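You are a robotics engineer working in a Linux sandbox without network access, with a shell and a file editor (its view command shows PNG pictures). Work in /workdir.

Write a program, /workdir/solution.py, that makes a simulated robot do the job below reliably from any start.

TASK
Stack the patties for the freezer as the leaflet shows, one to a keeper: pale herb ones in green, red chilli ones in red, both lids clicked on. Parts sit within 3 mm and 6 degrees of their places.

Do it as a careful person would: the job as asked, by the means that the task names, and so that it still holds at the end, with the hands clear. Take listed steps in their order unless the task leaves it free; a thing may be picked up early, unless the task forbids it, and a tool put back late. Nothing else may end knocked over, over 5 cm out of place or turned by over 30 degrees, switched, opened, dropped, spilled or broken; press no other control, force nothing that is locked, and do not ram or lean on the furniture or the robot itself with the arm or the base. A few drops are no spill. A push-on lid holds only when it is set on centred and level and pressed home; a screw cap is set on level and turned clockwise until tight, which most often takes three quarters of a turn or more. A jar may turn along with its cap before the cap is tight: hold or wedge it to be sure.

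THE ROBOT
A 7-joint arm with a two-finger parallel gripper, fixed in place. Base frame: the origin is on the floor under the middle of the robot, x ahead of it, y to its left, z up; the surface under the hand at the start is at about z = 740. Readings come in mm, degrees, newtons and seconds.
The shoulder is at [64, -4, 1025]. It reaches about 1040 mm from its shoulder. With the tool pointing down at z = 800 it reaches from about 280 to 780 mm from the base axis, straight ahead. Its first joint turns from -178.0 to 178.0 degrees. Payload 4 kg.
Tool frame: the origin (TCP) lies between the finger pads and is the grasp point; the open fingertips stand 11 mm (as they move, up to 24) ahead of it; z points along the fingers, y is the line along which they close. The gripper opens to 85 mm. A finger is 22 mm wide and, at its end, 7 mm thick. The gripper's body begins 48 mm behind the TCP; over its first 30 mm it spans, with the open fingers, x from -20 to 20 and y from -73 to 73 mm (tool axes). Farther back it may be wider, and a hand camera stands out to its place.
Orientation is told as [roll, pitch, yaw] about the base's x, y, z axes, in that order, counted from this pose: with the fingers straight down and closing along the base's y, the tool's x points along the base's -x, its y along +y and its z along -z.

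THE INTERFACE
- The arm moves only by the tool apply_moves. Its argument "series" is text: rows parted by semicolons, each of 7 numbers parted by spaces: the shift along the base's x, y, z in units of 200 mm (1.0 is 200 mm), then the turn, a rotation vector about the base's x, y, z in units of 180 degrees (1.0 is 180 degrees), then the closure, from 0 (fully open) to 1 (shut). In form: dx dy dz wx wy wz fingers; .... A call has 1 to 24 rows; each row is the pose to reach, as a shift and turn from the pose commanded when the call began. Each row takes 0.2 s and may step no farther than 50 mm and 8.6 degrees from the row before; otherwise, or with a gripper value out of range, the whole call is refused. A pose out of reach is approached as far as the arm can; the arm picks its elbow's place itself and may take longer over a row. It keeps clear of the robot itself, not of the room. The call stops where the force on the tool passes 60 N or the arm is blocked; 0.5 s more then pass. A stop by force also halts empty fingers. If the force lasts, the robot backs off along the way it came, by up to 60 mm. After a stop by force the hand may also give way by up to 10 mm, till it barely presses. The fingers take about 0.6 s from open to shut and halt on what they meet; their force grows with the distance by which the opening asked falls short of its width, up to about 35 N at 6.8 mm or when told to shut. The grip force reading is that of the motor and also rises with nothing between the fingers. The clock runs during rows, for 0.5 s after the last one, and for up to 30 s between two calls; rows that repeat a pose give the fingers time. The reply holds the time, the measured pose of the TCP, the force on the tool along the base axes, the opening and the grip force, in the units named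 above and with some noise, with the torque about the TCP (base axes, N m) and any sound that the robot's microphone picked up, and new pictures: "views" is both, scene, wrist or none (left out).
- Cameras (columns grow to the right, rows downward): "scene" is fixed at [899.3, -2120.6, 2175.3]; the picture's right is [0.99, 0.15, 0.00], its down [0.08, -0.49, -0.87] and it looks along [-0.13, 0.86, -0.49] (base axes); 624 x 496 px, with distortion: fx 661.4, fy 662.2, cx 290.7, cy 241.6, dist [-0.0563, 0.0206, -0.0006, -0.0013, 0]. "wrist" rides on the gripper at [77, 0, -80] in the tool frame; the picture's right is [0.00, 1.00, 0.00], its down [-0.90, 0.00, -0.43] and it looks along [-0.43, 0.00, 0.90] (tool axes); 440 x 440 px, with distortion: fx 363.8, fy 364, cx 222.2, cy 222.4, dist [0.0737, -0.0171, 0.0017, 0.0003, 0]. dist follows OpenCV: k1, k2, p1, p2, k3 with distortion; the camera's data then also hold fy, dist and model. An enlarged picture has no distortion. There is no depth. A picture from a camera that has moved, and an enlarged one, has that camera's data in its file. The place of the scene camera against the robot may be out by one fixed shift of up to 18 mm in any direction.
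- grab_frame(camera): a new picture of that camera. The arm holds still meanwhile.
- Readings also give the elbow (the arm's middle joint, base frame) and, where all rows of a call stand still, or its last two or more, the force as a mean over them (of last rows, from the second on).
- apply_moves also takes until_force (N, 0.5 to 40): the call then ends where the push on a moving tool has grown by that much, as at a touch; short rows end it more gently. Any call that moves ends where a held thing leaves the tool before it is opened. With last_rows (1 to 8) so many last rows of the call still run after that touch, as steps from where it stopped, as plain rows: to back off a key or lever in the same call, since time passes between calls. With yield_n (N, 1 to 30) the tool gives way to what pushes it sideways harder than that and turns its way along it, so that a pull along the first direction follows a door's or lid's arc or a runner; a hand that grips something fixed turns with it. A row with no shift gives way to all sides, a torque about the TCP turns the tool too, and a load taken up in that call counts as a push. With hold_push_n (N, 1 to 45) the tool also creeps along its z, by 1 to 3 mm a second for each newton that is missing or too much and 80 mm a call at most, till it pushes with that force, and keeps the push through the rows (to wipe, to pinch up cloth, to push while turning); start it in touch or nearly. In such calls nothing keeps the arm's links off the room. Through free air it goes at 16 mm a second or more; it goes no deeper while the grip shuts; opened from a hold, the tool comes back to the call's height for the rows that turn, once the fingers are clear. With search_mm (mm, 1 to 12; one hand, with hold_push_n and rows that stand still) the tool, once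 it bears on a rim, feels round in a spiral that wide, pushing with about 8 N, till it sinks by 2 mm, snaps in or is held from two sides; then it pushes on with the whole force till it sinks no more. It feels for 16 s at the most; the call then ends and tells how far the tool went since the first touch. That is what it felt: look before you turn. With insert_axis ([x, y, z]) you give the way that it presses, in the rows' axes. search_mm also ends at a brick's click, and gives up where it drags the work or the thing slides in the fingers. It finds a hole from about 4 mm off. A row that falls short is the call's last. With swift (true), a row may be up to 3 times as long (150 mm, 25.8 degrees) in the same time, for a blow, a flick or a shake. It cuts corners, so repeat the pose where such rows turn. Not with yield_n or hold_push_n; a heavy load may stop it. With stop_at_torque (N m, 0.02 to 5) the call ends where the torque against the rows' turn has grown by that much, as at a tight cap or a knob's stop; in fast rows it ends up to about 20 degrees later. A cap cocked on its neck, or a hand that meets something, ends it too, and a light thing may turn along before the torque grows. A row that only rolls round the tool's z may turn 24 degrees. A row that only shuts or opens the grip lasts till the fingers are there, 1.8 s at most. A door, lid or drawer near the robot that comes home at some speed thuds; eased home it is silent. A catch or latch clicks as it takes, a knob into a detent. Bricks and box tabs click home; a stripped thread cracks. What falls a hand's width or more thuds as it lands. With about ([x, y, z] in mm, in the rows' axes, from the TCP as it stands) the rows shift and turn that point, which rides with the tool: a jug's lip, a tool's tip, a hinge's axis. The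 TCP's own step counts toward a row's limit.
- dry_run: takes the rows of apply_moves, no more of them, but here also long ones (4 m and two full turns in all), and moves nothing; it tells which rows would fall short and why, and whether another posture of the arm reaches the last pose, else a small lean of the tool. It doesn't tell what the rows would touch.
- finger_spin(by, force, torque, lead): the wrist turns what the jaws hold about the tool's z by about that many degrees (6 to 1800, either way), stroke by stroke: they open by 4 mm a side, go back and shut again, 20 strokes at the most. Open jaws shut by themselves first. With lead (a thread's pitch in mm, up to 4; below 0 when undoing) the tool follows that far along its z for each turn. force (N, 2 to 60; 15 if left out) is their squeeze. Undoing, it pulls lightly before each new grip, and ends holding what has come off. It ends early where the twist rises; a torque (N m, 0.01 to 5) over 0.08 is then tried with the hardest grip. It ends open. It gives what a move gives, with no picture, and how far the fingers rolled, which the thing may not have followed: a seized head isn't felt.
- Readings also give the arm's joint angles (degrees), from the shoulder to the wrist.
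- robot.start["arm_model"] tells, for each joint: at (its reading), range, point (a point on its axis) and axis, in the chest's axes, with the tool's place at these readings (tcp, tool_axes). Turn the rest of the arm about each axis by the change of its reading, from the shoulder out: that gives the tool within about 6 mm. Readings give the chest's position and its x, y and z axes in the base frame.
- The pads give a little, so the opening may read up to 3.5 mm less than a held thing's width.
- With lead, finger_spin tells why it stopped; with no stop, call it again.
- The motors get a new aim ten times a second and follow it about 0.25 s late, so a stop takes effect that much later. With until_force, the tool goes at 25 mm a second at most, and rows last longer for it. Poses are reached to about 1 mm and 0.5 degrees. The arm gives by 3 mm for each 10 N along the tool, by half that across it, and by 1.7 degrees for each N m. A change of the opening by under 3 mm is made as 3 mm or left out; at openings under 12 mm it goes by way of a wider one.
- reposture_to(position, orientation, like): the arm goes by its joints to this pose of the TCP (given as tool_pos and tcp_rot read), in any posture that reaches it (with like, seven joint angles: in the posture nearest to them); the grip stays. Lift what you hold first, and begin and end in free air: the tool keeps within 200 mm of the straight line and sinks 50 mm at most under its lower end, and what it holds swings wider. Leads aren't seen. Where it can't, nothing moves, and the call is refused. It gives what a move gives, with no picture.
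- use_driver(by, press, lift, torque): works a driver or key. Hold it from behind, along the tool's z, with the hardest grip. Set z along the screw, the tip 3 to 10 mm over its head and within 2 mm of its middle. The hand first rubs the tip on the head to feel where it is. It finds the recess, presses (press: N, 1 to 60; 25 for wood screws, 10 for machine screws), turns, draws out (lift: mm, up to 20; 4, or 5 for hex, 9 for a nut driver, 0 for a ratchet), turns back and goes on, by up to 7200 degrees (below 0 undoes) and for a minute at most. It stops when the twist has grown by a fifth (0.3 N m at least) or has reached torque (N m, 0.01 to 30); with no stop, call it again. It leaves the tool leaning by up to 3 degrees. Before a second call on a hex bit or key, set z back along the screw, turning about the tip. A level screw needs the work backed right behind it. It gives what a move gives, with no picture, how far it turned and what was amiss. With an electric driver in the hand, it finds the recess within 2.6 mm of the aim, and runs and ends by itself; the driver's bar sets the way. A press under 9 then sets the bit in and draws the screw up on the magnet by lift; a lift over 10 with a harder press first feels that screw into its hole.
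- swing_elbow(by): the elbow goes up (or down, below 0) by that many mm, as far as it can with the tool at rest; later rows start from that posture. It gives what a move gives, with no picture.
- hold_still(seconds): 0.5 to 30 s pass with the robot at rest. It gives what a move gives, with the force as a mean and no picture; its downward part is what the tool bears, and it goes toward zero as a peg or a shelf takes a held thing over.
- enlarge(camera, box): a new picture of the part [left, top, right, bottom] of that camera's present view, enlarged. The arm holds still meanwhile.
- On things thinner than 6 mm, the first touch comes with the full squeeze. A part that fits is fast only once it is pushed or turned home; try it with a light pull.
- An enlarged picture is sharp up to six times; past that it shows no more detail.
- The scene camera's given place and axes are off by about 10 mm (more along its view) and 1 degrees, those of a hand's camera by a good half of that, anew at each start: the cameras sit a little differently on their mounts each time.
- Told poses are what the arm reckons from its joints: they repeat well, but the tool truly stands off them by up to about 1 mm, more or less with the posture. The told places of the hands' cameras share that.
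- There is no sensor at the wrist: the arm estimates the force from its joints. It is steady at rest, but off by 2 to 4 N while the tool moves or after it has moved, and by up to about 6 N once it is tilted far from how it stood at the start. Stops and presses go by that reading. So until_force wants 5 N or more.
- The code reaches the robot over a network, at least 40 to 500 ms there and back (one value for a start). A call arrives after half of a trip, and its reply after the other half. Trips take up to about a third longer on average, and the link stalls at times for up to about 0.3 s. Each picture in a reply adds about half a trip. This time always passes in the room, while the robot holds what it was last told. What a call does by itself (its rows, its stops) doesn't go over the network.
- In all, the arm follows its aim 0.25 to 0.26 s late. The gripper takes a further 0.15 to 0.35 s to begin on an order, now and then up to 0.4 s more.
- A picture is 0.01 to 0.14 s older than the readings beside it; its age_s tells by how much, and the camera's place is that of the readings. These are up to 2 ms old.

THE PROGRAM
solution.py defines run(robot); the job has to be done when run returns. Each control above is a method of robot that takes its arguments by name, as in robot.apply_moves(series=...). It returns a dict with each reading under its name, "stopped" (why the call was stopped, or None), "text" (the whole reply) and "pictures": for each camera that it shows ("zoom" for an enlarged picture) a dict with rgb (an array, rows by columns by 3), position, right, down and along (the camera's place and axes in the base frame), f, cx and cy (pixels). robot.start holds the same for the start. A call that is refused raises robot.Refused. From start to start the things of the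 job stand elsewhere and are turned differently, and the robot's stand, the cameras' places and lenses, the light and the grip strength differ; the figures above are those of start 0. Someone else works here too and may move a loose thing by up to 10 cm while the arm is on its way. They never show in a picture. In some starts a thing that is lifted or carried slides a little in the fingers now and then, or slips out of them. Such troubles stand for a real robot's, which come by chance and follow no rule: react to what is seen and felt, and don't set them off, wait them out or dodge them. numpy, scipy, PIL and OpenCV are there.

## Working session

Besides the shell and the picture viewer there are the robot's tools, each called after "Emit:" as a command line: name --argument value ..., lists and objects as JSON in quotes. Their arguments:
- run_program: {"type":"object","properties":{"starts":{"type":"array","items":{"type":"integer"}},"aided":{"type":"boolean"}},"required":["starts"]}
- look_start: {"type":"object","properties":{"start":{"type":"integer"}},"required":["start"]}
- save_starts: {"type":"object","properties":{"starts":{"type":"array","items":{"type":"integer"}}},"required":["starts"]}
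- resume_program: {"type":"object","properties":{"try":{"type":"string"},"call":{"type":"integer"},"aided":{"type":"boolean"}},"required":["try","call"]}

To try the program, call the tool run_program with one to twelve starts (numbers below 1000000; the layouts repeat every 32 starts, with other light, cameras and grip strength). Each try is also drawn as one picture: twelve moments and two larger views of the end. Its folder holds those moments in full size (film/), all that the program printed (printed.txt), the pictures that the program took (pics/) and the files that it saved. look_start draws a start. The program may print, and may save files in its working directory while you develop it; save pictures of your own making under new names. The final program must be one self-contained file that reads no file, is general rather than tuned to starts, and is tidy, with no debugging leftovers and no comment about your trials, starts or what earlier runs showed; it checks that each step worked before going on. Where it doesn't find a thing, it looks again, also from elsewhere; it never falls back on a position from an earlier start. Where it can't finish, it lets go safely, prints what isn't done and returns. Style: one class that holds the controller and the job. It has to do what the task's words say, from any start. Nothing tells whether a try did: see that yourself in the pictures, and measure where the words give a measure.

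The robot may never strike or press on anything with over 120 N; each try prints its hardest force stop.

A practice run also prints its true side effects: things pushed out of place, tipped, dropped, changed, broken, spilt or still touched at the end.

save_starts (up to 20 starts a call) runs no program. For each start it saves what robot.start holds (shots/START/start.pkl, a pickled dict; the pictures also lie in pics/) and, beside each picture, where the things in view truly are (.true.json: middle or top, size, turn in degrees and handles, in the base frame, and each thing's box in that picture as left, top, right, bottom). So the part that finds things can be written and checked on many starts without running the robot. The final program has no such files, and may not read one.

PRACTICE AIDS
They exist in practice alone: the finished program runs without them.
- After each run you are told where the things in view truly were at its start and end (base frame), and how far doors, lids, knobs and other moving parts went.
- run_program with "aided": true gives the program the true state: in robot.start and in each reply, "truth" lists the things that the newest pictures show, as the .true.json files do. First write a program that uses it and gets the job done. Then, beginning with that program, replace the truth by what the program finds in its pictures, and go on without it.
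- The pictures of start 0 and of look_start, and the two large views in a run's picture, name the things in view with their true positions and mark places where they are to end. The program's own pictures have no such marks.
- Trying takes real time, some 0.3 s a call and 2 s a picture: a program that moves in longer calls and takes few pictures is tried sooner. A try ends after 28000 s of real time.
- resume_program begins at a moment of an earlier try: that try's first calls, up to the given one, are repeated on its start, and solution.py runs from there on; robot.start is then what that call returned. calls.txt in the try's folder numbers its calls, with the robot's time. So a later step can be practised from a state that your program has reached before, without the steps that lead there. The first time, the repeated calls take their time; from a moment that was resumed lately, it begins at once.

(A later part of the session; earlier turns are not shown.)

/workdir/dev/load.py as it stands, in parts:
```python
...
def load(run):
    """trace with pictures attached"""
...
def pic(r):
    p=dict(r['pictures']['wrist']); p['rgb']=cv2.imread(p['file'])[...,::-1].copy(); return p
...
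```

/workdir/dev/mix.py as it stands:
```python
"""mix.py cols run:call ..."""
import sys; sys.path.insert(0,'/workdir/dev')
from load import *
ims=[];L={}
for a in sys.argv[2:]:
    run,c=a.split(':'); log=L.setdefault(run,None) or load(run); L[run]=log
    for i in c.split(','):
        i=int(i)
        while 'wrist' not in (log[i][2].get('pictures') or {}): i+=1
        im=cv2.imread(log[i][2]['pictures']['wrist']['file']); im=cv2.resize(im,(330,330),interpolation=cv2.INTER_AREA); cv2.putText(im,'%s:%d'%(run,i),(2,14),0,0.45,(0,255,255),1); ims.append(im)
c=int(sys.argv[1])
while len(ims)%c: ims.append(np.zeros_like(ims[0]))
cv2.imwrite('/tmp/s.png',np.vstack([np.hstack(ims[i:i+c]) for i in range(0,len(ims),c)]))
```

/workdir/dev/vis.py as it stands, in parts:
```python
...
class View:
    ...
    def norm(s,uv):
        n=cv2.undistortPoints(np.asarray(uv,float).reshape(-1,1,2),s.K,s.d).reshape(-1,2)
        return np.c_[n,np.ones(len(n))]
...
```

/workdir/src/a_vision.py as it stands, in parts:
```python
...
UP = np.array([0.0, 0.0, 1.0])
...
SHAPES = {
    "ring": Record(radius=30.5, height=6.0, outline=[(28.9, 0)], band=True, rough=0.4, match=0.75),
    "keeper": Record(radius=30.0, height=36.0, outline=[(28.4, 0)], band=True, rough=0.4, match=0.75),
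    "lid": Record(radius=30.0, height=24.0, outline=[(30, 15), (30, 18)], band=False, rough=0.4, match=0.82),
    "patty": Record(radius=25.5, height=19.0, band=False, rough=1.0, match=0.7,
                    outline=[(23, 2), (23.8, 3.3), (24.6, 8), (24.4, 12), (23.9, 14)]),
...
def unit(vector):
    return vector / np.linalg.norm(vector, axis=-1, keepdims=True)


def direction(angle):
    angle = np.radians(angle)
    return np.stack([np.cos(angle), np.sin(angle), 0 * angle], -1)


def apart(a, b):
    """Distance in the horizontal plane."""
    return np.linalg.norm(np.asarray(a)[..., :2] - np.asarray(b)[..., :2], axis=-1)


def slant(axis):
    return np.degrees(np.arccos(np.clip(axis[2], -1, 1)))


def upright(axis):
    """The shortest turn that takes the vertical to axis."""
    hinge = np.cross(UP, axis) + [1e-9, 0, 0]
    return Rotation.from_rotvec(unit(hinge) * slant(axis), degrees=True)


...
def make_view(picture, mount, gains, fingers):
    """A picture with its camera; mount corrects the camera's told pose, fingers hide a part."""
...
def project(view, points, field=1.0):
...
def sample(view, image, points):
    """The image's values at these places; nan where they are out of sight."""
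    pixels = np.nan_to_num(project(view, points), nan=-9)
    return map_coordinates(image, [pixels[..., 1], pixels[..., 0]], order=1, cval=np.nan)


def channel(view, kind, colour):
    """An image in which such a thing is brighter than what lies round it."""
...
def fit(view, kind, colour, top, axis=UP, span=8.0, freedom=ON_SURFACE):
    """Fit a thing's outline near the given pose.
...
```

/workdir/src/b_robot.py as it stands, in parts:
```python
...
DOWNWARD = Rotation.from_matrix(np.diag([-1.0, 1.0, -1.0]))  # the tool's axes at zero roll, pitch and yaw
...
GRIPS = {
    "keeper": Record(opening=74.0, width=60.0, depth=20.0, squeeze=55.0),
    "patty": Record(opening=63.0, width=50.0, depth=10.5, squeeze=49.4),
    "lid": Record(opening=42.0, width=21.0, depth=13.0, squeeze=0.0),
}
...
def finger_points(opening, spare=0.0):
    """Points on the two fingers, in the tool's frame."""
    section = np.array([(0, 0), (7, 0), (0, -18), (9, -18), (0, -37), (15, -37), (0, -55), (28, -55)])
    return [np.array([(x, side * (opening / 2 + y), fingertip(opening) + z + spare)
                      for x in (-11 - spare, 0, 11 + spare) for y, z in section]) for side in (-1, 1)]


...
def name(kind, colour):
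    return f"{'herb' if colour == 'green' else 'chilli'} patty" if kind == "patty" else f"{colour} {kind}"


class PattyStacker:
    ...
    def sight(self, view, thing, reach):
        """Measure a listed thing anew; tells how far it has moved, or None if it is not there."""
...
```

View /tmp/s.png

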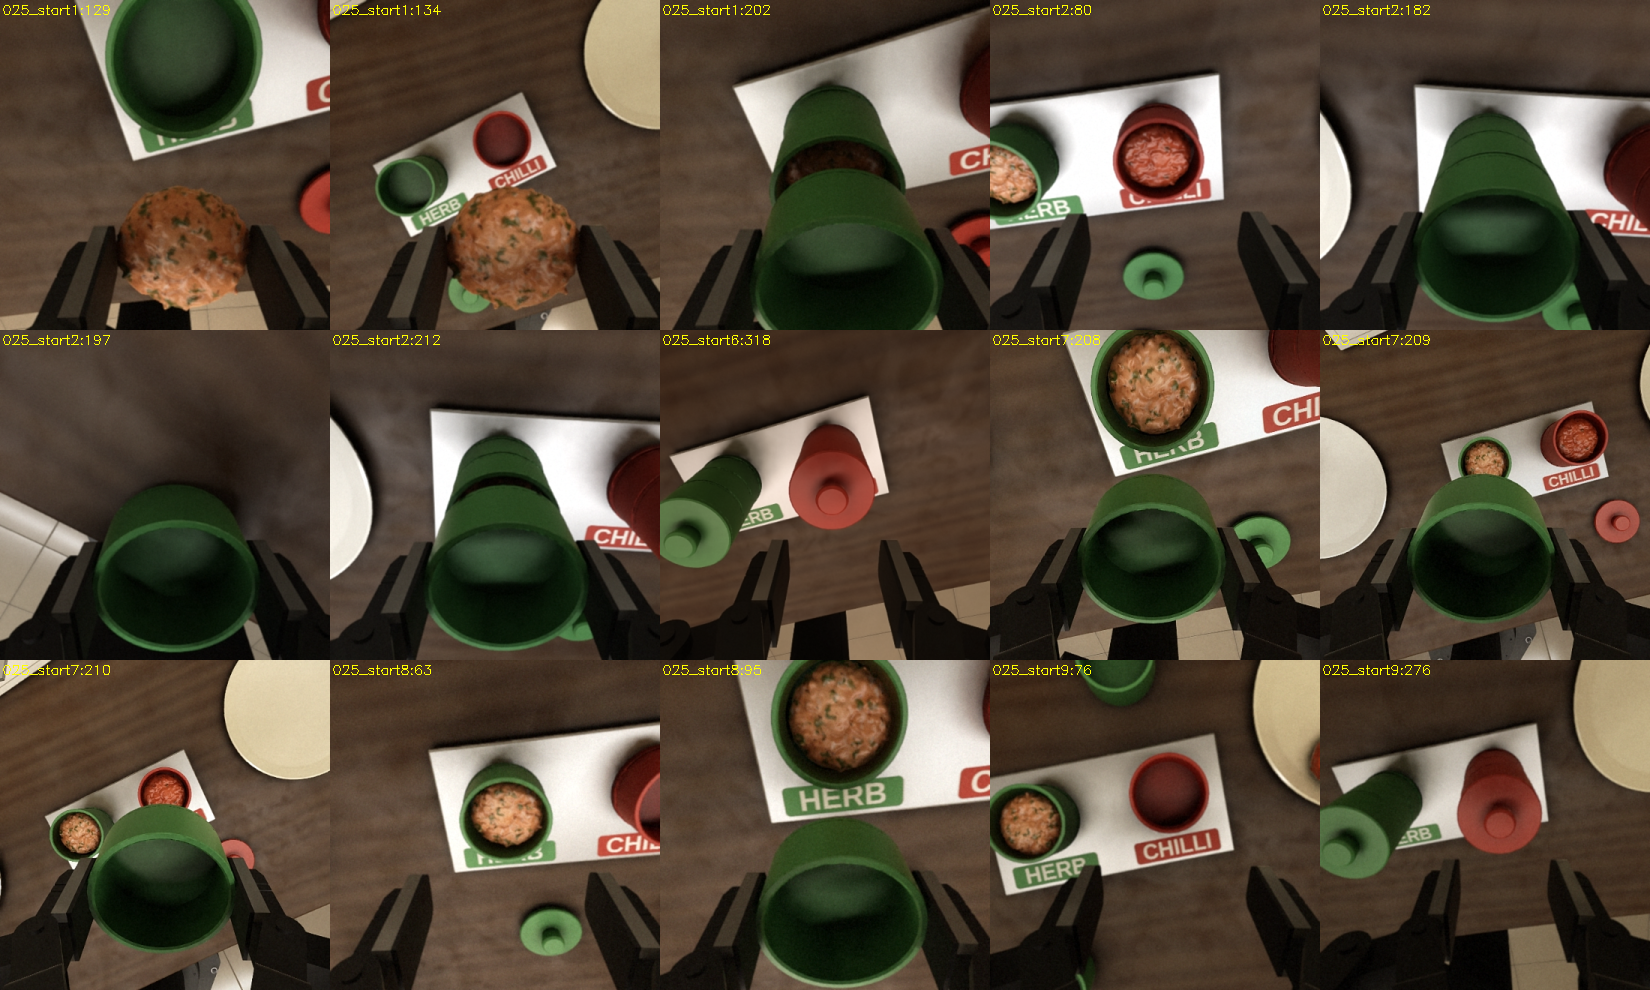

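```bash
cd /workdir && python3 - <<'E'
import sys; sys.path.insert(0,'/workdir/dev')
from load import *
for s in (1,2,6,7,8,9,10,11):
    log=load('025_start%d'%s); out=[]
    for i,(k,kw,r) in enumerate(log):
        if k=='apply_moves' and kw['series'].count(';')==0:
            a=85*(1-float(kw['series'].split()[-1]))
            if 45<a<50 and log[i-1][2]['grip_width']>55:
                n=log[i+1][2]
                out.append('%s%.1f/%.1f'%('|%d '%i if log[i-1][1].get('until_force') else '',r['grip_width'],(r['finger_force']+n['finger_force'])/2)+('(%.2f)'%a if a<49.39 else '')+('!' if r['stopped'] else ''))
    print(s,' '.join(out))
log=load('025_start9'); print(log[73][2]['text'][:700])
E
python3 dev/mix.py 5 025_start9:70,$(grep -n "red patty \[61" runs/025_start9/notes.txt | grep ",25)" | sed -n 2p | awk '{print $2}')
```

```text
1 |56 49.9/2.0 |73 49.9/2.0 |122 50.4/0.7 49.7/2.1 |151 49.9/1.8
2 |52 49.6/1.2 |69 50.0/1.4 |121 50.0/2.0 |135 50.0/2.0 |153 50.3/0.8 50.0/1.4
6 |56 50.0/1.1 |73 50.0/1.3 |122 50.0/1.1 |139 50.0/1.6 |194 50.0/1.6 |212 50.0/1.4
7 |52 49.6/0.4 49.6/0.7 50.0/0.4 50.0/1.0 |78 50.3/0.7 50.0/2.1 |136 49.6/1.6 |153 49.6/0.9 49.6/0.6 50.0/0.4 50.0/0.7 50.0/0.4 50.0/0.1 50.0/0.1 50.0/0.0 50.0/0.1 49.2/1.1(49.15) |241 50.3/0.5 49.6/1.6 |262 50.0/1.8
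8 |52 50.0/1.4 |72 50.0/1.5 |127 49.6/1.1 |147 50.0/1.7 |232 50.0/1.7 |249 50.0/1.0
9 |56 50.0/1.4 |73 52.1/0.1! |114 50.0/1.6 |131 49.6/0.9 50.0/0.8 50.0/0.2 49.6/0.9 |193 50.4/1.4 |211 50.0/1.6
10 |60 50.0/1.7 |77 49.6/0.7 50.0/1.2 |129 50.0/1.5 |153 50.0/2.0 |232 50.0/0.2 49.6/1.1 |253 49.6/1.1
11 |53 49.7/1.3 |71 49.7/1.3 |125 49.9/1.8 |143 49.7/0.7 49.9/0.6 49.9/1.1 |200 49.9/1.2 |218 49.7/1.4
time: 165.6
tool_pos: [613.1, 213.5, 775.6]
tcp_rot: [0.1, 0.1, -158.9]
contact_force: [-0.4, -0.8, -0.2]
mean force: [-0.4, -0.9, 0.17]
ft_torque: [0.07, 0.01, 0.08]
grip_width: 52.1
finger_force: 0.1
joint angles: [16.0, 54.5, -9.9, 72.5, 10.1, 53.7, -6.7]
elbow: [390.0, 89.1, 1270.0]
joints allow a turn about the tool's z of: [210.0, -210.0]
chest position: [0.1, 0.0, 1024.9]
chest axes: [[1.0, 0.0, 0.0], [0.0, 1.0, 0.0], [0.0, 0.0, 1.0]]
stopped in row 1: the held thing left the tool; the commanded pose is now the measured one
```

View /tmp/s.png

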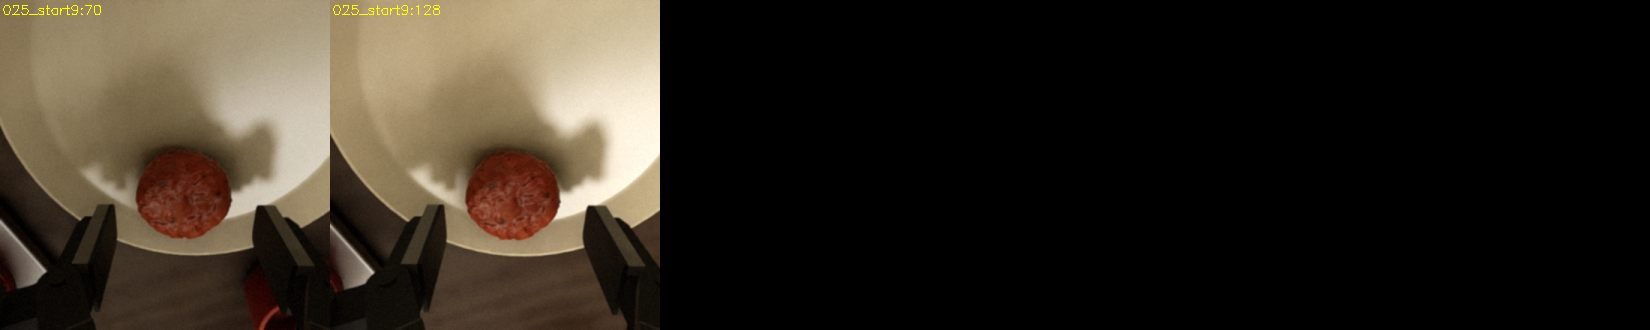

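```bash
cd /workdir && python3 - <<'E'
import sys,json,cv2,numpy as np
exec(open('src/a_vision.py').read())
for n in (224,225,241,243,295,296,349,350,406,408):
    try: p=json.load(open('runs/024_start0/pics/%03d_wrist.json'%n))
    except: continue
    p['rgb']=cv2.imread('runs/024_start0/pics/%03d_wrist.png'%n)[...,::-1]
    v=make_view(p,np.zeros(6),np.ones(3),[])
    m=(channel(v,'patty','green')>50).astype(np.uint8); k,l,st,_=cv2.connectedComponentsWithStats(m); j=1+st[1:,4].argmax()
    print(n,p['position'],st[j,2:5])
E
sed -n 190,203p runs/024_start0/calls.txt | tr '\n' ';'
```

```text
224 [285.8, 667.8, 901.1] [ 109  105 8545]
225 [284.9, 667.7, 875.3] [  126   122 10713]
241 [286.0, 668.1, 901.4] [ 103  105 7995]
243 [284.4, 668.5, 875.1] [  121   124 10929]
295 [284.4, 668.2, 901.3] [ 104  106 8178]
296 [285.6, 666.8, 874.8] [  121   124 10471]
349 [284.3, 668.7, 901.4] [ 103  105 8169]
350 [283.4, 668.3, 874.5] [  121   124 10811]
406 [284.6, 669.2, 901.3] [ 104  105 8154]
408 [284.0, 668.5, 875.5] [  120   122 10419]
190 454.6 s apply_moves;191 456.4 s apply_moves;192 457.9 s apply_moves;193 459.2 s hold_still;194 460.6 s apply_moves;195 462.1 s apply_moves;196 463.4 s hold_still;197 464.8 s apply_moves;198 466.9 s apply_moves;199 468.4 s apply_moves;200 469.8 s apply_moves;201 473.9 s apply_moves;202 478.2 s apply_moves;203 481.3 s apply_moves;
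```

```bash
cd /workdir && python3 - <<'E'
import sys; sys.path.insert(0,'/workdir/dev')
from load import *
def crop(run,i,box):
    log=load(run)
    while 'wrist' not in (log[i][2].get('pictures') or {}): i+=1
    im=cv2.imread(log[i][2]['pictures']['wrist']['file'])[box[1]:box[3],box[0]:box[2]]
    im=(255*(im/255.)**0.65).astype(np.uint8)
    return cv2.resize(im,(520,520),interpolation=cv2.INTER_CUBIC)
import re
n=[int(l.split()[0]) for l in open('runs/025_start9/notes.txt') if ' sight ' in l and 'red lid' in l]
cv2.imwrite('/tmp/s.png',np.hstack([crop('025_start9',n[1],(120,190,320,390)),crop('025_start9',n[1]+5,(120,190,320,390)),crop('025_start7',208,(100,180,340,420))]))
E
```

```text
(no output)
```

View /tmp/s.png

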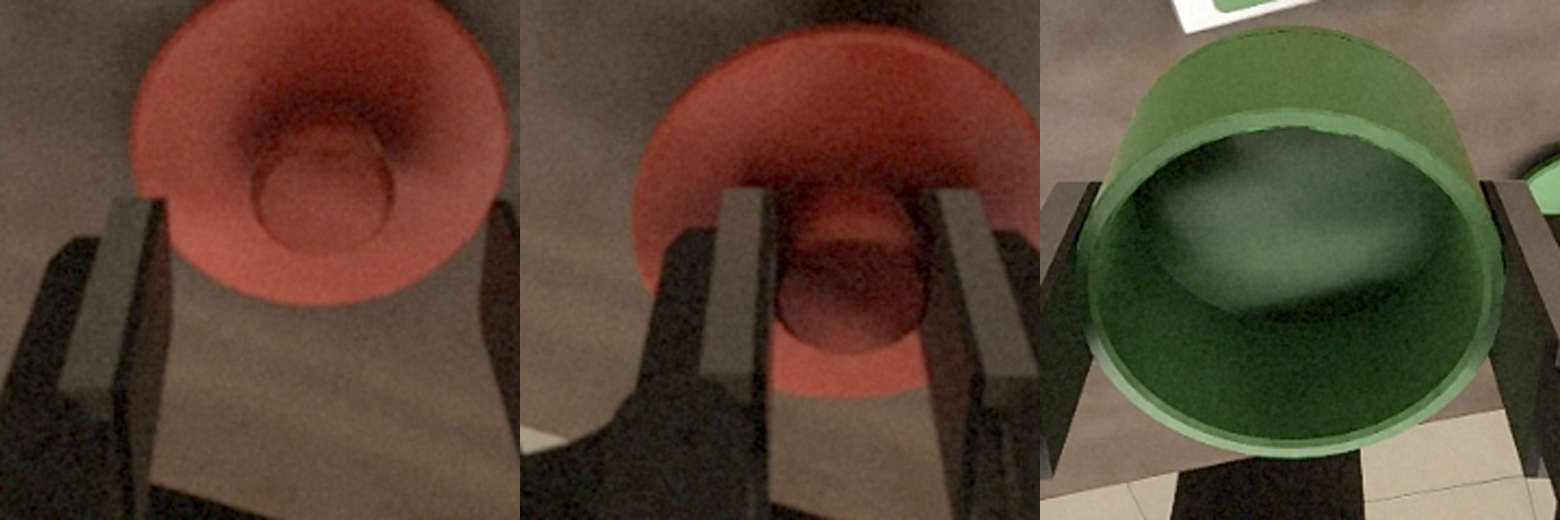

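```bash
cd /workdir && cat > dev/data.py <<'E'
"""all calibrated views of the 025 runs, with truth"""
import sys; sys.path.insert(0,'/workdir/dev')
from load import *
import re
def views(M,runs):
    for run in runs:
        log=load(run); h=next(r['held'] for _,_,r in log if 'held' in r)
        notes={}
        for l in open('/workdir/runs/%s/notes.txt'%run): notes.setdefault(int(l.split()[0]),[]).append(l[12:].strip())
        for i,(k,kw,r) in enumerate(log):
            if 'wrist' in (r.get('pictures') or {}) and i>0:
                def mk(r=r,h=h):
                    P=np.array(r['tool_pos']); A=M.Rotation.from_euler('xyz',r['tcp_rot'],degrees=True)*M.DOWNWARD
                    v=M.make_view(pic(r),h['mount'],h['gains'],[P+A.apply(f) for f in M.finger_points(r['grip_width'],1)]); v.P=P; v.A=A; return v
                yield run,i,r,notes.get(i,[]),mk
RUNS=['025_start%d'%s for s in (1,2,6,7,8,9,10,11)]
def module(files=('src/a_vision.py','src/b_robot.py')):
    import types; M=types.ModuleType('M'); exec(''.join(open('/workdir/'+f).read() for f in files),M.__dict__); return M
E
cp src/a_vision.py dev/a_vision_v1.py; cp src/b_robot.py dev/b_robot_v1.py
cat > dev/t8.py <<'E'
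from data import *
M=module(); globals().update({k:v for k,v in M.__dict__.items() if not k.startswith('__')})
R=np.arange(6,33,0.25); D=np.arange(-3,39,0.5); acc={}
for run,i,r,notes,mk in views(M,RUNS[:6]):
    for n in notes:
        m=re.match(r'sight \(<>,<(\w+) (\w+) (\[.*?\]).*?,(25|40)\) -> \d',n)
        if not m or m[2]=='patty' : continue
        v=mk(); top=np.array(eval(m[3])); t=fit(v,m[2],m[1],top); top=t.top
        g=sum(cv2.Sobel(v.rgb,-1,a,1-a)**2 for a in (0,1)).sum(2)**.5/8; g=g/(g+6)
        sp=direction(np.arange(0,360,5))
        for half,sel in (('near',sp@unit((v.origin-top)*[1,1,0])>0),('far',sp@unit((v.origin-top)*[1,1,0])<0)):
            pts=top+R[None,:,None,None]*sp[sel]-D[:,None,None,None]*UP
            acc.setdefault((m[2],half),[]).append(np.nanmean(sample(v,g,pts),-1))
ims=[]
for k in sorted(acc):
    a=np.nanmean(acc[k],0); pk=(a==maximum_filter(a,5))&(a>0.3)
    print(k,len(acc[k]),[(R[x],D[y],round(float(a[y,x]),2)) for y,x in zip(*np.nonzero(pk))])
    ims.append(cv2.resize(cv2.applyColorMap((a*300).clip(0,255).astype(np.uint8),cv2.COLORMAP_JET),None,fx=3,fy=6,interpolation=cv2.INTER_NEAREST))
cv2.imwrite('/tmp/s.png',np.hstack(ims))
E
cd dev && python3 t8.py 2>&1 | grep -v Warn | sed 's/np.float64//g'
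```

```text
('keeper', 'far') 82 [((29.75), (-0.5), 0.83), ((27.0), (0.5), 0.82), ((7.0), (2.5), 0.42), ((31.75), (5.5), 0.75), ((10.0), (6.5), 0.41), ((11.75), (9.5), 0.41), ((13.75), (12.0), 0.41), ((14.75), (13.5), 0.41), ((16.0), (15.5), 0.41), ((17.25), (17.5), 0.41), ((18.5), (19.0), 0.41), ((19.75), (21.0), 0.41), ((20.5), (22.0), 0.41), ((27.0), (26.0), 0.39), ((27.25), (38.5), 0.4), ((32.0), (38.5), 0.43)]
('keeper', 'near') 82 [((6.0), (-3.0), 0.34), ((7.5), (-3.0), 0.33), ((9.0), (-3.0), 0.33), ((11.5), (-3.0), 0.32), ((12.5), (-3.0), 0.32), ((21.0), (-3.0), 0.32), ((15.25), (-2.5), 0.32), ((14.25), (-1.5), 0.32), ((18.0), (0.0), 0.33), ((30.0), (0.0), 0.73), ((16.75), (0.5), 0.33), ((27.0), (0.5), 0.73), ((21.5), (1.0), 0.32), ((17.0), (2.0), 0.33), ((19.5), (2.0), 0.33), ((17.75), (2.5), 0.33), ((18.75), (3.5), 0.33), ((21.5), (4.5), 0.32), ((27.75), (6.5), 0.6), ((19.75), (8.0), 0.32), ((30.5), (13.5), 0.4), ((30.25), (28.5), 0.58)]
('lid', 'far') 22 [((9.0), (-1.0), 0.65), ((13.5), (0.5), 0.31), ((10.75), (2.0), 0.72), ((14.25), (3.0), 0.31), ((29.5), (14.5), 0.85), ((6.0), (25.5), 0.49), ((14.5), (25.5), 0.41), ((6.0), (29.0), 0.52), ((32.75), (30.5), 0.38), ((17.75), (31.5), 0.4), ((10.75), (32.5), 0.49), ((9.75), (36.0), 0.52), ((24.75), (36.0), 0.35), ((32.75), (36.5), 0.37), ((24.25), (37.5), 0.35), ((11.25), (38.5), 0.51), ((32.75), (38.5), 0.37)]
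('lid', 'near') 22 [((9.0), (0.5), 0.8), ((11.0), (2.0), 0.67), ((8.0), (8.0), 0.62), ((22.25), (9.5), 0.31), ((23.75), (13.5), 0.3), ((9.5), (14.0), 0.52), ((29.5), (14.0), 0.77), ((21.25), (16.5), 0.31), ((30.0), (17.0), 0.8), ((10.5), (19.0), 0.5), ((20.75), (19.0), 0.31), ((6.0), (31.5), 0.47), ((13.5), (36.5), 0.38)]
```

```bash
cd /workdir && cat > dev/new_fit.py <<'E'
from scipy.ndimage import gaussian_filter1d, maximum_filter1d, uniform_filter1d
# blocks: the coaxial cylinders (radius, from depth, to depth) that make up the thing, less its hollow;
# edges: the circles (radius, depth) that show in a picture; rough: how far they stray from a circle.
SOLIDS = {
    "ring": Record(blocks=[(30.5, 0, 6)], hollow=(27.3, 9), edges=[(30.5, 0), (27.3, 0)], rough=0.3),
    "rim": Record(blocks=[], hollow=None, edges=[(30, 0), (27, 0.6)], rough=0.3),
    "keeper": Record(blocks=[(30, 0, 29.7), (26.5, 29.7, 36)], hollow=(27, 26.5), edges=[(30, 0), (27, 0.6), (30, 29.7), (26.5, 36)], rough=0.3),
    "lid": Record(blocks=[(11, 2, 14.5), (30, 14.5, 17.5), (26.5, 17.5, 24)], hollow=None, edges=[(9, 0), (11, 2), (29.8, 14.5), (30, 17.5), (26.5, 24)], rough=0.3),
    "patty": Record(blocks=[(23, 2, 17), (24.6, 7, 12)], hollow=None, edges=[(23, 2), (24.6, 7), (24.6, 12), (23, 17)], rough=1.0),
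}
def contour(kind, top, axis, eye):
    """Points on the edges of a thing that show from eye, with the directions across them."""
    shape, frame = SOLIDS[kind], upright(axis)
    eye = frame.inv().apply(eye - top)
    points, tangents = [], []
    for radius, depth in shape.edges:
        angles = np.linspace(0, 360, int(2.4 * radius), endpoint=False)
        points.append(radius * direction(angles) - depth * UP)
        tangents.append(direction(angles + 90))
    for radius, start, end in shape.blocks:
        if np.hypot(*eye[:2]) > radius:
            for side in (-1, 1):
                angle = np.degrees(np.arctan2(eye[1], eye[0]) + side * np.arccos(radius / np.hypot(*eye[:2])))
                depths = np.arange(start + 2, end - 1, 4.0)
                points.append(radius * direction(angle) - np.outer(depths, UP))
                tangents.append(np.tile(UP, (len(depths), 1)))
    points, tangents = np.concatenate(points), np.concatenate(tangents)
    rays = unit(eye - points)
    along = points[:, None] + rays[:, None] * np.arange(-30 if kind == "patty" else 1, 60, 1.5)[:, None]
    r, depth = np.hypot(along[..., 0], along[..., 1]), -along[..., 2]
    solid = np.zeros(r.shape, bool)
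    for radius, start, end in shape.blocks:
        solid |= (r < radius - 0.05) & (start < depth) & (depth < end)
    if shape.hollow:
        solid &= (r > shape.hollow[0] + 0.05) | (depth > shape.hollow[1])
    shown = ~solid.any(1)
    return top + frame.apply(points[shown]), frame.apply(unit(np.cross(tangents, rays)[shown]))

E0=3.0
def edge_table(view, points, across, offsets):
    """How much of an edge there is at these offsets across each point: from 0 to 1, nan if out of sight."""
    pixel = np.linalg.norm(view.origin - points.mean(0)) / view.focal[0] / (offsets[1] - offsets[0])
    pixels = np.nan_to_num(project(view, points[:, None] + across[:, None] * offsets[:, None]), nan=-9)
    colours = cv2.remap(view.rgb, pixels.astype(np.float32), None, cv2.INTER_LINEAR, borderValue=(np.nan,) * 3)
    step = max(int(pixel + 0.5), 1)
    change = np.linalg.norm(np.roll(colours, step, 1) - np.roll(colours, -step, 1), axis=2)
    change[:, :step] = change[:, -step:] = 0
    seen = np.isfinite(change)
    change = np.nan_to_num(change)
    around = 2 * int(2.5 * pixel + 1) + 1
    peak = maximum_filter1d(change, around, axis=1)
    table = (change / (peak + E0)) ** 2 * np.minimum(1, 2.5*(1 - uniform_filter1d(change, 2*around+1, axis=1) / (peak + 1e-3))).clip(0)
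    return table, seen

def align(views, kind, colour, top, axis, freedom, frame=Rotation.identity(), rounds=(1,0.5,0.25,0.12,0.06), K=1200, prior=0.01):
    rng = np.random.default_rng(0)
    freedom, total = np.array(freedom, float), np.zeros(6)
    basis = frame.as_matrix()
    for scale in rounds:
        spread = np.minimum(freedom, np.maximum(freedom * scale, np.array([3,3,3,6,6,6])*scale*2))
        tables, slopes, seen = [], [], []
        conts=[contour(kind, top, axis, view.origin) for view in views]
        for points, across in conts:
            slopes.append(np.c_[across @ basis, np.radians(np.cross(points - top, across) @ basis)])
        slopes = np.concatenate(slopes)
        moves = rng.uniform(-1, 1, (K, 6)) * spread
        moves[0] = 0
        shifts = moves @ slopes.T
        span = np.percentile(abs(shifts), 99) + 3
        offsets = np.linspace(-span, span, 81)
        for view,(points,across) in zip(views,conts):
            t,s=edge_table(view, points, across, offsets); tables.append(t); seen.append(s)
        table, seen = np.concatenate(tables), np.concatenate(seen)
        blur = max(0.12*(span-3), SOLIDS[kind].rough*0.5)
        merit = gaussian_filter1d(np.where(seen, table, 0.15), blur / (span/40), axis=1)
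        columns = np.rint(shifts / span * 40 + 40).astype(int).clip(0, 80)
        score = merit[np.arange(len(merit)), columns].mean(1) - prior * (((total + moves) / freedom) ** 2).sum(1)
        best = np.argsort(-score)[:1 if scale>0.3 else 6]
        move = moves[best].mean(0)
        total += move
        top = top + basis @ move[:3]
        axis = Rotation.from_rotvec(basis @ move[3:], degrees=True).apply(axis)
    tol = SOLIDS[kind].rough + 0.5*np.linalg.norm(views[0].origin - top) / views[0].focal[0]
    near = abs(offsets - (slopes @ move)[:, None]) < tol
    vis = (seen | ~near).all(1)
    good = (table * near).max(1) > 0.35
    return Record(kind=kind, colour=colour, top=top, axis=axis, seen=vis.mean(), match=(good & vis).sum() / max(vis.sum(), 1), score=score.max())
E
cat > dev/t9.py <<'E'
from data import *
import time,warnings; warnings.simplefilter('ignore')
from multiprocessing import Pool
M=module(('dev/a_vision_v1.py','dev/b_robot_v1.py','dev/new_fit.py')); globals().update({k:v for k,v in M.__dict__.items() if not k.startswith('__')})
def job(run):
    out=[]; prev=None
    for run,i,r,notes,mk in views(M,[run]):
        h=r.get('held')
        if not h: continue
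        t=[t for t in r.get('truth') or [] if t['name']==name(h['kind'],h['colour'])]
        v=mk(); top=v.P+v.A.apply(h['top']); ax=v.A.apply(h['axis'])
        t0=time.time()
        f=align([v],h['kind'],h['colour'],top,ax,(9,1,7,1.5,15,1),v.A)
        c=f.top-f.axis*SHAPES[h['kind']].height/2
        if not t: continue
        t=min(t,key=lambda t:np.linalg.norm(c-t['centre']))
        out.append((run,i,h['kind'],h['colour'],v.A.inv().apply(c-t['centre']),slant(f.axis),t['tilt'],f.match,f.seen,time.time()-t0,apart(top,h['stacks'][h['colour']])<30,v.A.inv().apply(f.top-top)))
    return out
if __name__=='__main__':
    res=sum(Pool(8).map(job,RUNS),[])
    for kind in GRIPS:
        for over in (0,1):
            rs=[x for x in res if x[2]==kind and x[10]==over]; e=np.array([x[4] for x in rs]); m=np.array([x[7] for x in rs])
            print(kind,over,len(rs),'err',e.mean(0).round(1),e.std(0).round(2),'tilt err',np.percentile([abs(x[5]-x[6]) for x in rs],[50,90,100]).round(1),'match',np.percentile(m,[0,5,50]).round(2),'t',np.mean([x[9] for x in rs]).round(2))
    n=0
    for x in res:
        if (np.linalg.norm(x[4])>3.5 or abs(x[5]-x[6])>4 or x[6]>4) and n<25: n+=1; print(x[0][4:],x[1],x[2],x[3],x[4].round(1),'tilt %.0f/%d m%.2f s%.2f'%x[5:9],x[11].round(1))
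E
nproc; cd dev && OMP_NUM_THREADS=1 python3 t9.py
```

```text
2
keeper 0 122 err [ 0.4  0.3 -1.2] [1.69 0.8  1.8 ] tilt err [0.4 2.6 6.8] match [0.63 0.75 0.98] t 0.12
keeper 1 105 err [ 0.5  0.3 -1.2] [2.17 0.98 1.64] tilt err [0.4 2.8 7.2] match [0.65 0.77 0.94] t 0.12
patty 0 99 err [-1.3  0.3  1.2] [1.51 0.85 1.76] tilt err [  2.6   7.2 175.6] match [0.92 0.97 1.  ] t 0.07
patty 1 102 err [0.1 0.2 0.2] [2.94 0.83 2.88] tilt err [  3.5   7.  179.6] match [0.89 0.93 1.  ] t 0.07
lid 0 76 err [-0.2 -0.4 -2.2] [0.64 0.69 0.68] tilt err [0.6 0.9 1.1] match [0.84 0.85 0.89] t 0.06
lid 1 72 err [-0.3 -0.4 -2.1] [0.91 0.79 0.86] tilt err [0.6 0.9 1. ] match [0.68 0.7  0.82] t 0.06
start1 59 patty green [-0.5  1.   3.5] tilt 6/0 m1.00 s0.82 [-1.   0.   3.6]
start1 60 patty green [-1.2  1.1  3. ] tilt 6/0 m0.98 s0.79 [-2.   0.1  3.8]
start1 61 patty green [-0.8  1.4  3.1] tilt 8/0 m1.00 s0.79 [-1.2  0.5  3.4]
start1 132 patty green [-1.   0.8  3.4] tilt 3/1 m1.00 s0.81 [-2.6  0.   3.6]
start1 135 patty green [-0.2  0.6  2.1] tilt 4/0 m0.98 s0.74 [-2.4 -0.4  2. ]
start1 139 patty green [2.1 1.1 0.2] tilt 6/0 m1.00 s0.71 [-0.9 -0.   0. ]
start1 143 patty green [0.4 1.7 0.3] tilt 5/0 m1.00 s0.75 [-2.4  0.2  0.2]
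start1 178 keeper green [ 5.3  1.9 -4.1] tilt 5/7 m0.75 s0.42 [-1.9 -0.3 -0.3]
start1 180 keeper green [ 5.3  1.4 -8.3] tilt 2/8 m0.76 s0.39 [-4.7 -0.5 -0.7]
start1 183 keeper green [ 6.   2.7 -7.2] tilt 2/9 m0.63 s0.40 [-2.7 -0.3 -0.6]
start1 184 keeper green [11.4  3.4 -7.8] tilt 6/9 m0.67 s0.45 [ 2.2  0.5 -0.3]
start1 202 keeper green [ 7.4 -1.7 -2.6] tilt 1/7 m0.69 s0.48 [-0.9 -0.1  0.2]
start1 222 keeper green [ 3.9 -0.8 -4.8] tilt 7/8 m0.72 s0.40 [-5.2  0.3 -0.4]
start1 225 keeper green [ 3.4 -0.7 -3.4] tilt 6/8 m0.75 s0.40 [-4.1  0.8 -1.2]
start1 228 keeper green [ 1.4  0.2 -0.3] tilt 4/7 m0.87 s0.47 [-8.2  0.6  5.4]
start1 231 keeper green [ 4.1  0.5 -4.7] tilt 3/9 m0.75 s0.40 [-8.  -0.5  3.8]
start1 256 keeper green [ 7.   2.9 -8. ] tilt 3/9 m0.79 s0.41 [-2.7 -0.2 -0.2]
start1 258 keeper green [ 4.8  0.8 -6.6] tilt 3/9 m0.68 s0.42 [-5.8 -1.1  1.3]
start1 261 keeper green [ 4.5  3.8 -7.3] tilt 2/8 m0.74 s0.40 [-0.7  0.2 -0.9]
start1 262 keeper green [10.3  4.4 -8.6] tilt 8/8 m0.65 s0.44 [ 2.4  0.5 -2.2]
start1 266 keeper green [ 5.2  3.6 -6.3] tilt 1/7 m0.77 s0.41 [-0.8  0.5 -0. ]
start1 268 keeper green [ 5.3  1.  -7.9] tilt 3/7 m0.78 s0.38 [-3.7 -0.8 -0.3]
start1 277 keeper green [ 5.6  1.2 -6.9] tilt 4/8 m0.75 s0.39 [-5.4  0.2  0.3]
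start1 280 keeper green [ 5.5  0.6 -7.4] tilt 5/8 m0.81 s0.38 [-4.9 -0.4  0. ]
start2 56 patty green [-2.2  0.5  3.2] tilt 1/0 m0.98 s0.75 [-2.2  0.2  2.4]
```

```bash
cd /workdir && python3 dev/mix.py 5 025_start1:176,178,180,183,184 025_start2:118,124,129,131,137; python3 - <<'E'
import sys; sys.path.insert(0,'/workdir/dev')
from load import *
log=load('025_start2')
for i in (124,128,129,131,137,146,170):
    while not log[i][2].get('truth'): i+=1
    print(i,[(t['centre'],t['tilt']) for t in log[i][2]['truth'] if t['name']=='herb patty'])
log=load('025_start1')
for i in range(173,185): k,kw,r=log[i]; print(i,r['grip_width'],r['finger_force'],r['tool_pos'],r['tcp_rot'],[(t['centre'],t['tilt']) for t in r.get('truth') or [] if t['name']=='green keeper' and np.hypot(*(np.array(t['centre'])-r['tool_pos'])[:2])<30 and t['centre'][2]>r['tool_pos'][2]-30])
E
```

```text
124 [([122.0, 504.0, 749.0], 0), ([440.0, 396.0, 770.0], 0), ([410.0, 691.0, 775.0], 0)]
128 [([122.0, 504.0, 749.0], 0), ([440.0, 396.0, 770.0], 0), ([455.0, 575.0, 749.0], 180)]
129 [([122.0, 504.0, 749.0], 0), ([440.0, 396.0, 770.0], 0), ([455.0, 575.0, 749.0], 180)]
131 [([122.0, 504.0, 749.0], 0), ([440.0, 396.0, 770.0], 0), ([455.0, 575.0, 749.0], 180)]
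137 [([122.0, 504.0, 749.0], 0), ([440.0, 396.0, 770.0], 0), ([455.0, 574.0, 749.0], 180)]
146 [([122.0, 504.0, 749.0], 0), ([440.0, 397.0, 770.0], 0), ([438.0, 398.0, 801.0], 180)]
170 [([122.0, 504.0, 749.0], 0), ([440.0, 397.0, 770.0], 0), ([438.0, 398.0, 801.0], 180)]
173 58.9 24.6 [440.0, 297.7, 874.7] [0.2, 0.2, -141.9] [([438.0, 296.0, 857.0], 0)]
174 58.9 24.2 [489.3, 336.4, 863.3] [0.2, 0.3, -141.9] [([487.0, 335.0, 846.0], 0)]
175 58.9 24.6 [487.4, 333.6, 852.1] [-6.9, 0.8, -142.3] [([484.0, 334.0, 835.0], 7)]
176 58.9 24.1 [487.4, 333.5, 852.2] [-7.0, 1.2, -141.8] [([484.0, 334.0, 835.0], 7)]
177 58.9 23.7 [487.8, 334.0, 850.7] [-6.9, 1.2, -141.8] [([484.0, 335.0, 833.0], 7)]
178 58.9 24.8 [487.5, 334.2, 850.8] [-7.0, 1.2, -141.8] [([484.0, 335.0, 834.0], 7)]
179 58.9 23.7 [486.8, 334.6, 870.5] [-7.0, 1.2, -141.8] [([483.0, 335.0, 853.0], 7)]
180 58.9 24.0 [435.6, 293.0, 869.6] [-7.4, -3.2, -141.8] [([431.0, 293.0, 852.0], 8)]
181 58.9 24.8 [451.3, 306.2, 1016.5] [0.0, 20.1, -142.2] [([454.0, 309.0, 999.0], 20)]
182 58.9 24.7 [535.5, 246.0, 1016.0] [0.2, 19.9, -152.6] [([539.0, 248.0, 999.0], 19)]
183 58.9 24.1 [434.2, 293.2, 868.9] [-8.6, 0.0, -142.0] [([430.0, 294.0, 852.0], 9)]
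184 58.9 24.3 [484.5, 332.2, 856.7] [-8.6, 0.0, -142.0] [([481.0, 333.0, 839.0], 9)]
```

View /tmp/s.png

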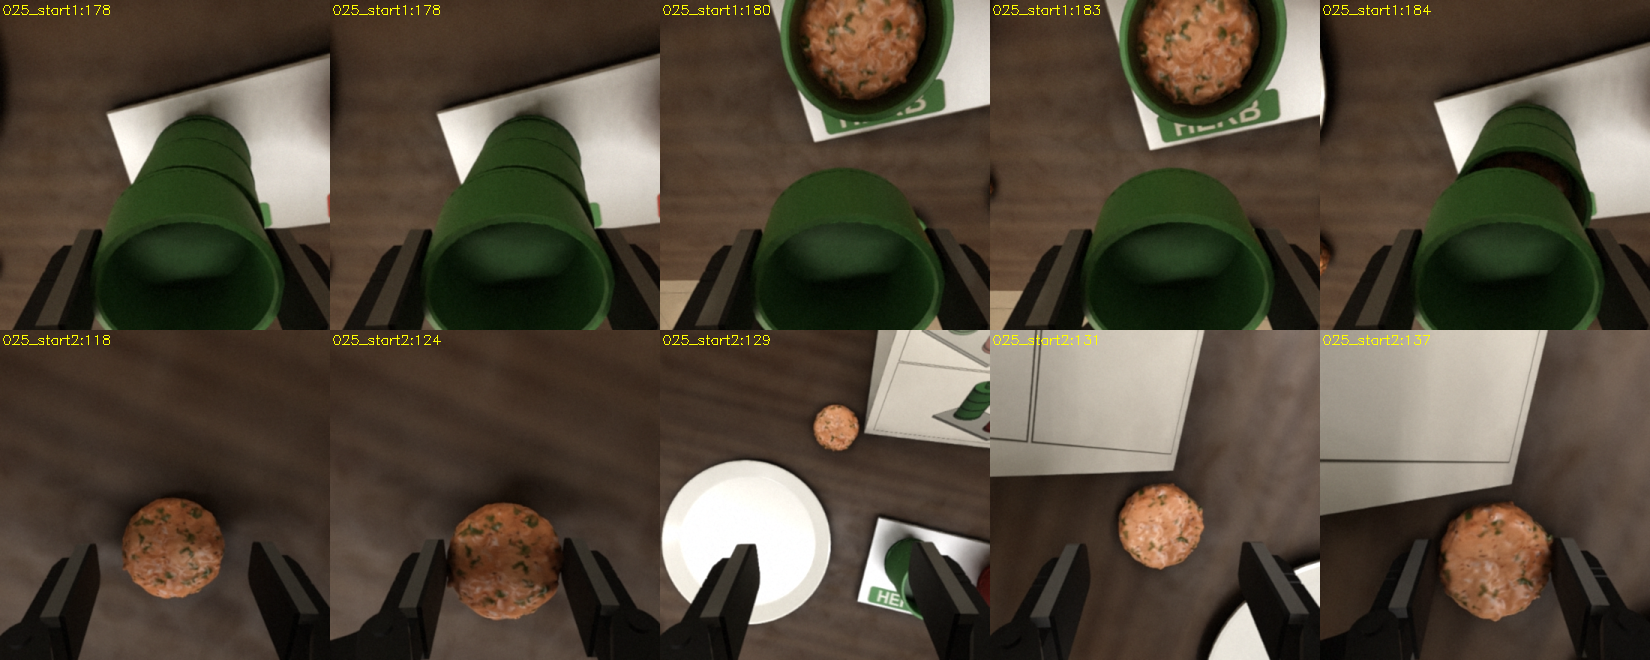

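```bash
cd /workdir/dev && cat > t10.py <<'E'
from data import *
M=module(); globals().update({k:v for k,v in M.__dict__.items() if not k.startswith('__')})
for run in (sys.argv[1:] or RUNS):
    first=None; n=0
    for run,i,r,notes,mk in views(M,[run]):
        h=r.get('held')
        if any(x.startswith('plan_grasp') for x in notes): first=None
        if not h: continue
        P=np.array(r['tool_pos']); A=Rotation.from_euler('xyz',r['tcp_rot'],degrees=True)*DOWNWARD
        t=[t for t in r.get('truth') or [] if t['name']==name(h['kind'],h['colour'])]
        if not t: continue
        t=min(t,key=lambda t:np.linalg.norm(P+A.apply([0,0,15])-t['centre'])); c=A.inv().apply(t['centre']-P); tl=min(t['tilt'],180-t['tilt'])
        if first is None: first=(c,A.inv().apply(UP)); n+=1; last=c; lt=0; continue
        dt=tl-slant(A.apply(first[1]))
        if np.linalg.norm(c-last)>2.2 or abs(dt-lt)>2.5: print(run[4:],i,h['kind'],(c-first[0]).round(1),'tilt %.0f'%dt,notes[0][:40]); last=c; lt=dt
E
python3 t10.py
```

```text
start2 97 keeper [-0.6  0.3 -0.4] tilt -3 check_held (<>) -> 2.32 w58.8 f17.3 err 
start6 163 keeper [ 0.5 -0.5  2.5] tilt 1 check_held (<>) -> 0.22 w58.8 f16.5 err 
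start10 133 patty [0.2 0.  0.7] tilt 3 check_held (<>) -> 0.13 w50.0 f1.8 err [
```

```bash
cd /workdir/dev && cat > t9.py <<'E'
from data import *
import time,warnings; warnings.simplefilter('ignore')
from multiprocessing import Pool
M=module(('dev/a_vision_v1.py','dev/b_robot_v1.py','dev/new_fit.py')); globals().update({k:v for k,v in M.__dict__.items() if not k.startswith('__')})
def job(run):
    out=[]; ref=None; last=None; fresh=False; rng=np.random.default_rng(1)
    for run,i,r,notes,mk in views(M,[run]):
        h=r.get('held')
        for n in notes:
            m=re.match(r'sight \(<>,<(\w+) (\w+) (\[.*?\]).*?,(25)\) -> \d',n)
            if m: fresh=np.array(eval(m[3]))
        if h and fresh is not False:
            v=last(); g=align([v],h['kind'],h['colour'],fresh,UP,(3,3,.01,.01,.01,.01)); fresh=False
            ref=(v.A.inv().apply(g.top-v.P),v.A.inv().apply(g.axis)); todo=[(v,0)]
        else: todo=[]
        last=mk
        if not h: continue
        v=mk(); todo.append((v,2 if apart(v.P,h['stacks'][h['colour']])<30 else 1))
        for v,w in todo:
            top=v.P+v.A.apply(ref[0]); ax=v.A.apply(ref[1])
            d=rng.uniform(-1,1,3)*[4,0,4]*(len(sys.argv)>1); a2=Rotation.from_rotvec(v.A.apply([0,rng.uniform(-6,6)*(len(sys.argv)>1),0]),degrees=True).apply(ax)
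            f=align([v],h['kind'],h['colour'],top+v.A.apply(d),a2,(8,.3,7,.01,12 if h['kind']!='patty' else 3,.01),v.A,prior=0.02)
            c=f.top-f.axis*SHAPES[h['kind']].height*0.6; c0=top-ax*SHAPES[h['kind']].height*0.6
            e=v.A.inv().apply(c-c0); pitch=np.degrees(np.cross(ax,f.axis)@v.A.apply([0,1,0]))
            out.append((run,i,h['kind'],w,np.r_[e[[0,2]],pitch],f.match,f.seen))
    return out
if __name__=='__main__':
    res=sum(Pool(2).map(job,RUNS),[])
    for kind in GRIPS:
        for w in (0,1,2):
            rs=[x for x in res if x[2]==kind and x[3]==w]; e=np.array([x[4] for x in rs]); m=np.array([x[5] for x in rs])
            print(kind,w,len(rs),'x z pitch',e.mean(0).round(1),e.std(0).round(2),abs(e).max(0).round(1),'match',np.percentile(m,[0,5,50]).round(2))
        print('  by run',[np.median([x[4] for x in res if x[2]==kind and x[0]==run] or [[0]],0).round(1).tolist() for run in RUNS])
E
OMP_NUM_THREADS=1 python3 t9.py; OMP_NUM_THREADS=1 python3 t9.py p | grep -v run
```

```text
keeper 0 51 x z pitch [ 0.2 -0.5 -0.2] [0.37 0.52 0.4 ] [0.9 1.4 2.5] match [0.89 0.92 0.99]
keeper 1 122 x z pitch [ 0.1 -0.3 -0.2] [0.53 0.59 0.44] [1.5 1.7 2.1] match [0.82 0.92 0.98]
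keeper 2 105 x z pitch [ 0.2 -0.5 -0.1] [0.57 0.71 0.54] [1.6 2.4 2.3] match [0.82 0.84 0.95]
  by run [[-0.3, -0.1, -0.4], [0.0, -0.2, -0.2], [0.5, -0.7, -0.1], [0.6, -1.2, 0.0], [-0.5, 0.4, -0.4], [0.6, -0.9, 0.0], [0.7, -1.1, -0.0], [0.1, -0.2, -0.2]]
patty 0 44 x z pitch [-0.3  0.5 -0.1] [0.75 0.95 0.53] [2.5 2.3 1.5] match [0.94 0.96 1.  ]
patty 1 99 x z pitch [-0.6  0.7 -0.2] [1.1  1.06 0.54] [4.2 3.2 1.4] match [0.94 0.96 1.  ]
patty 2 102 x z pitch [ 0.2  0.  -0. ] [1.36 2.1  0.53] [4.6 8.5 1.5] match [0.89 0.94 1.  ]
  by run [[-0.9, 1.2, 0.3], [-0.3, 0.6, 0.1], [-0.3, 0.4, -0.0], [0.5, -0.6, -0.0], [-0.6, 0.9, -0.2], [-0.4, 0.4, 0.2], [-0.3, 0.5, -0.4], [0.1, -0.3, -0.0]]
lid 0 19 x z pitch [ 1.2 -1.3  0.4] [0.83 0.83 0.24] [2.1 2.3 0.9] match [0.79 0.82 0.87]
lid 1 76 x z pitch [ 1.7 -2.   0.5] [0.63 0.65 0.31] [2.8 2.7 1.4] match [0.84 0.85 0.89]
lid 2 72 x z pitch [ 1.5 -1.6  0.5] [1.   1.08 0.48] [2.9 2.7 2.2] match [0.73 0.74 0.82]
  by run [[0.0], [0.0], [1.7, -1.7, 0.9], [1.7, -2.1, 0.6], [0.2, -0.3, -0.1], [1.8, -1.9, 0.2], [2.1, -2.4, 0.4], [0.9, -1.2, 0.1]]
keeper 0 51 x z pitch [ 0.3 -0.5 -0.1] [0.39 0.53 0.64] [1.2 1.4 3. ] match [0.87 0.92 0.99]
keeper 1 122 x z pitch [ 0.  -0.3 -0.2] [0.56 0.81 0.82] [2.5 3.9 5.7] match [0.76 0.91 0.98]
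keeper 2 105 x z pitch [ 0.1 -0.4 -0.2] [1.22 0.89 1.31] [9.9 3.6 9.9] match [0.57 0.82 0.94]
patty 0 44 x z pitch [-0.5  0.7 -0.8] [1.01 1.28 2.55] [3.5 3.  5.5] match [0.94 0.96 0.99]
patty 1 99 x z pitch [-0.5  0.6  0.5] [1.18 1.35 2.6 ] [5.  5.3 6.5] match [0.95 0.96 1.  ]
patty 2 102 x z pitch [ 0.3  0.8 -0.2] [2.16 2.91 3.54] [ 9.5 10.2  6. ] match [0.88 0.94 1.  ]
lid 0 19 x z pitch [ 1.3 -1.4  0.4] [0.85 0.88 0.25] [2.3 2.4 1. ] match [0.77 0.81 0.88]
lid 1 76 x z pitch [ 1.7 -2.  -0.1] [0.67 0.83 2.29] [ 2.8  3.6 11.1] match [0.7  0.78 0.88]
lid 2 72 x z pitch [ 1.6 -1.7  0.4] [1.05 1.1  1.32] [2.9 2.9 6. ] match [0.62 0.71 0.82]
```

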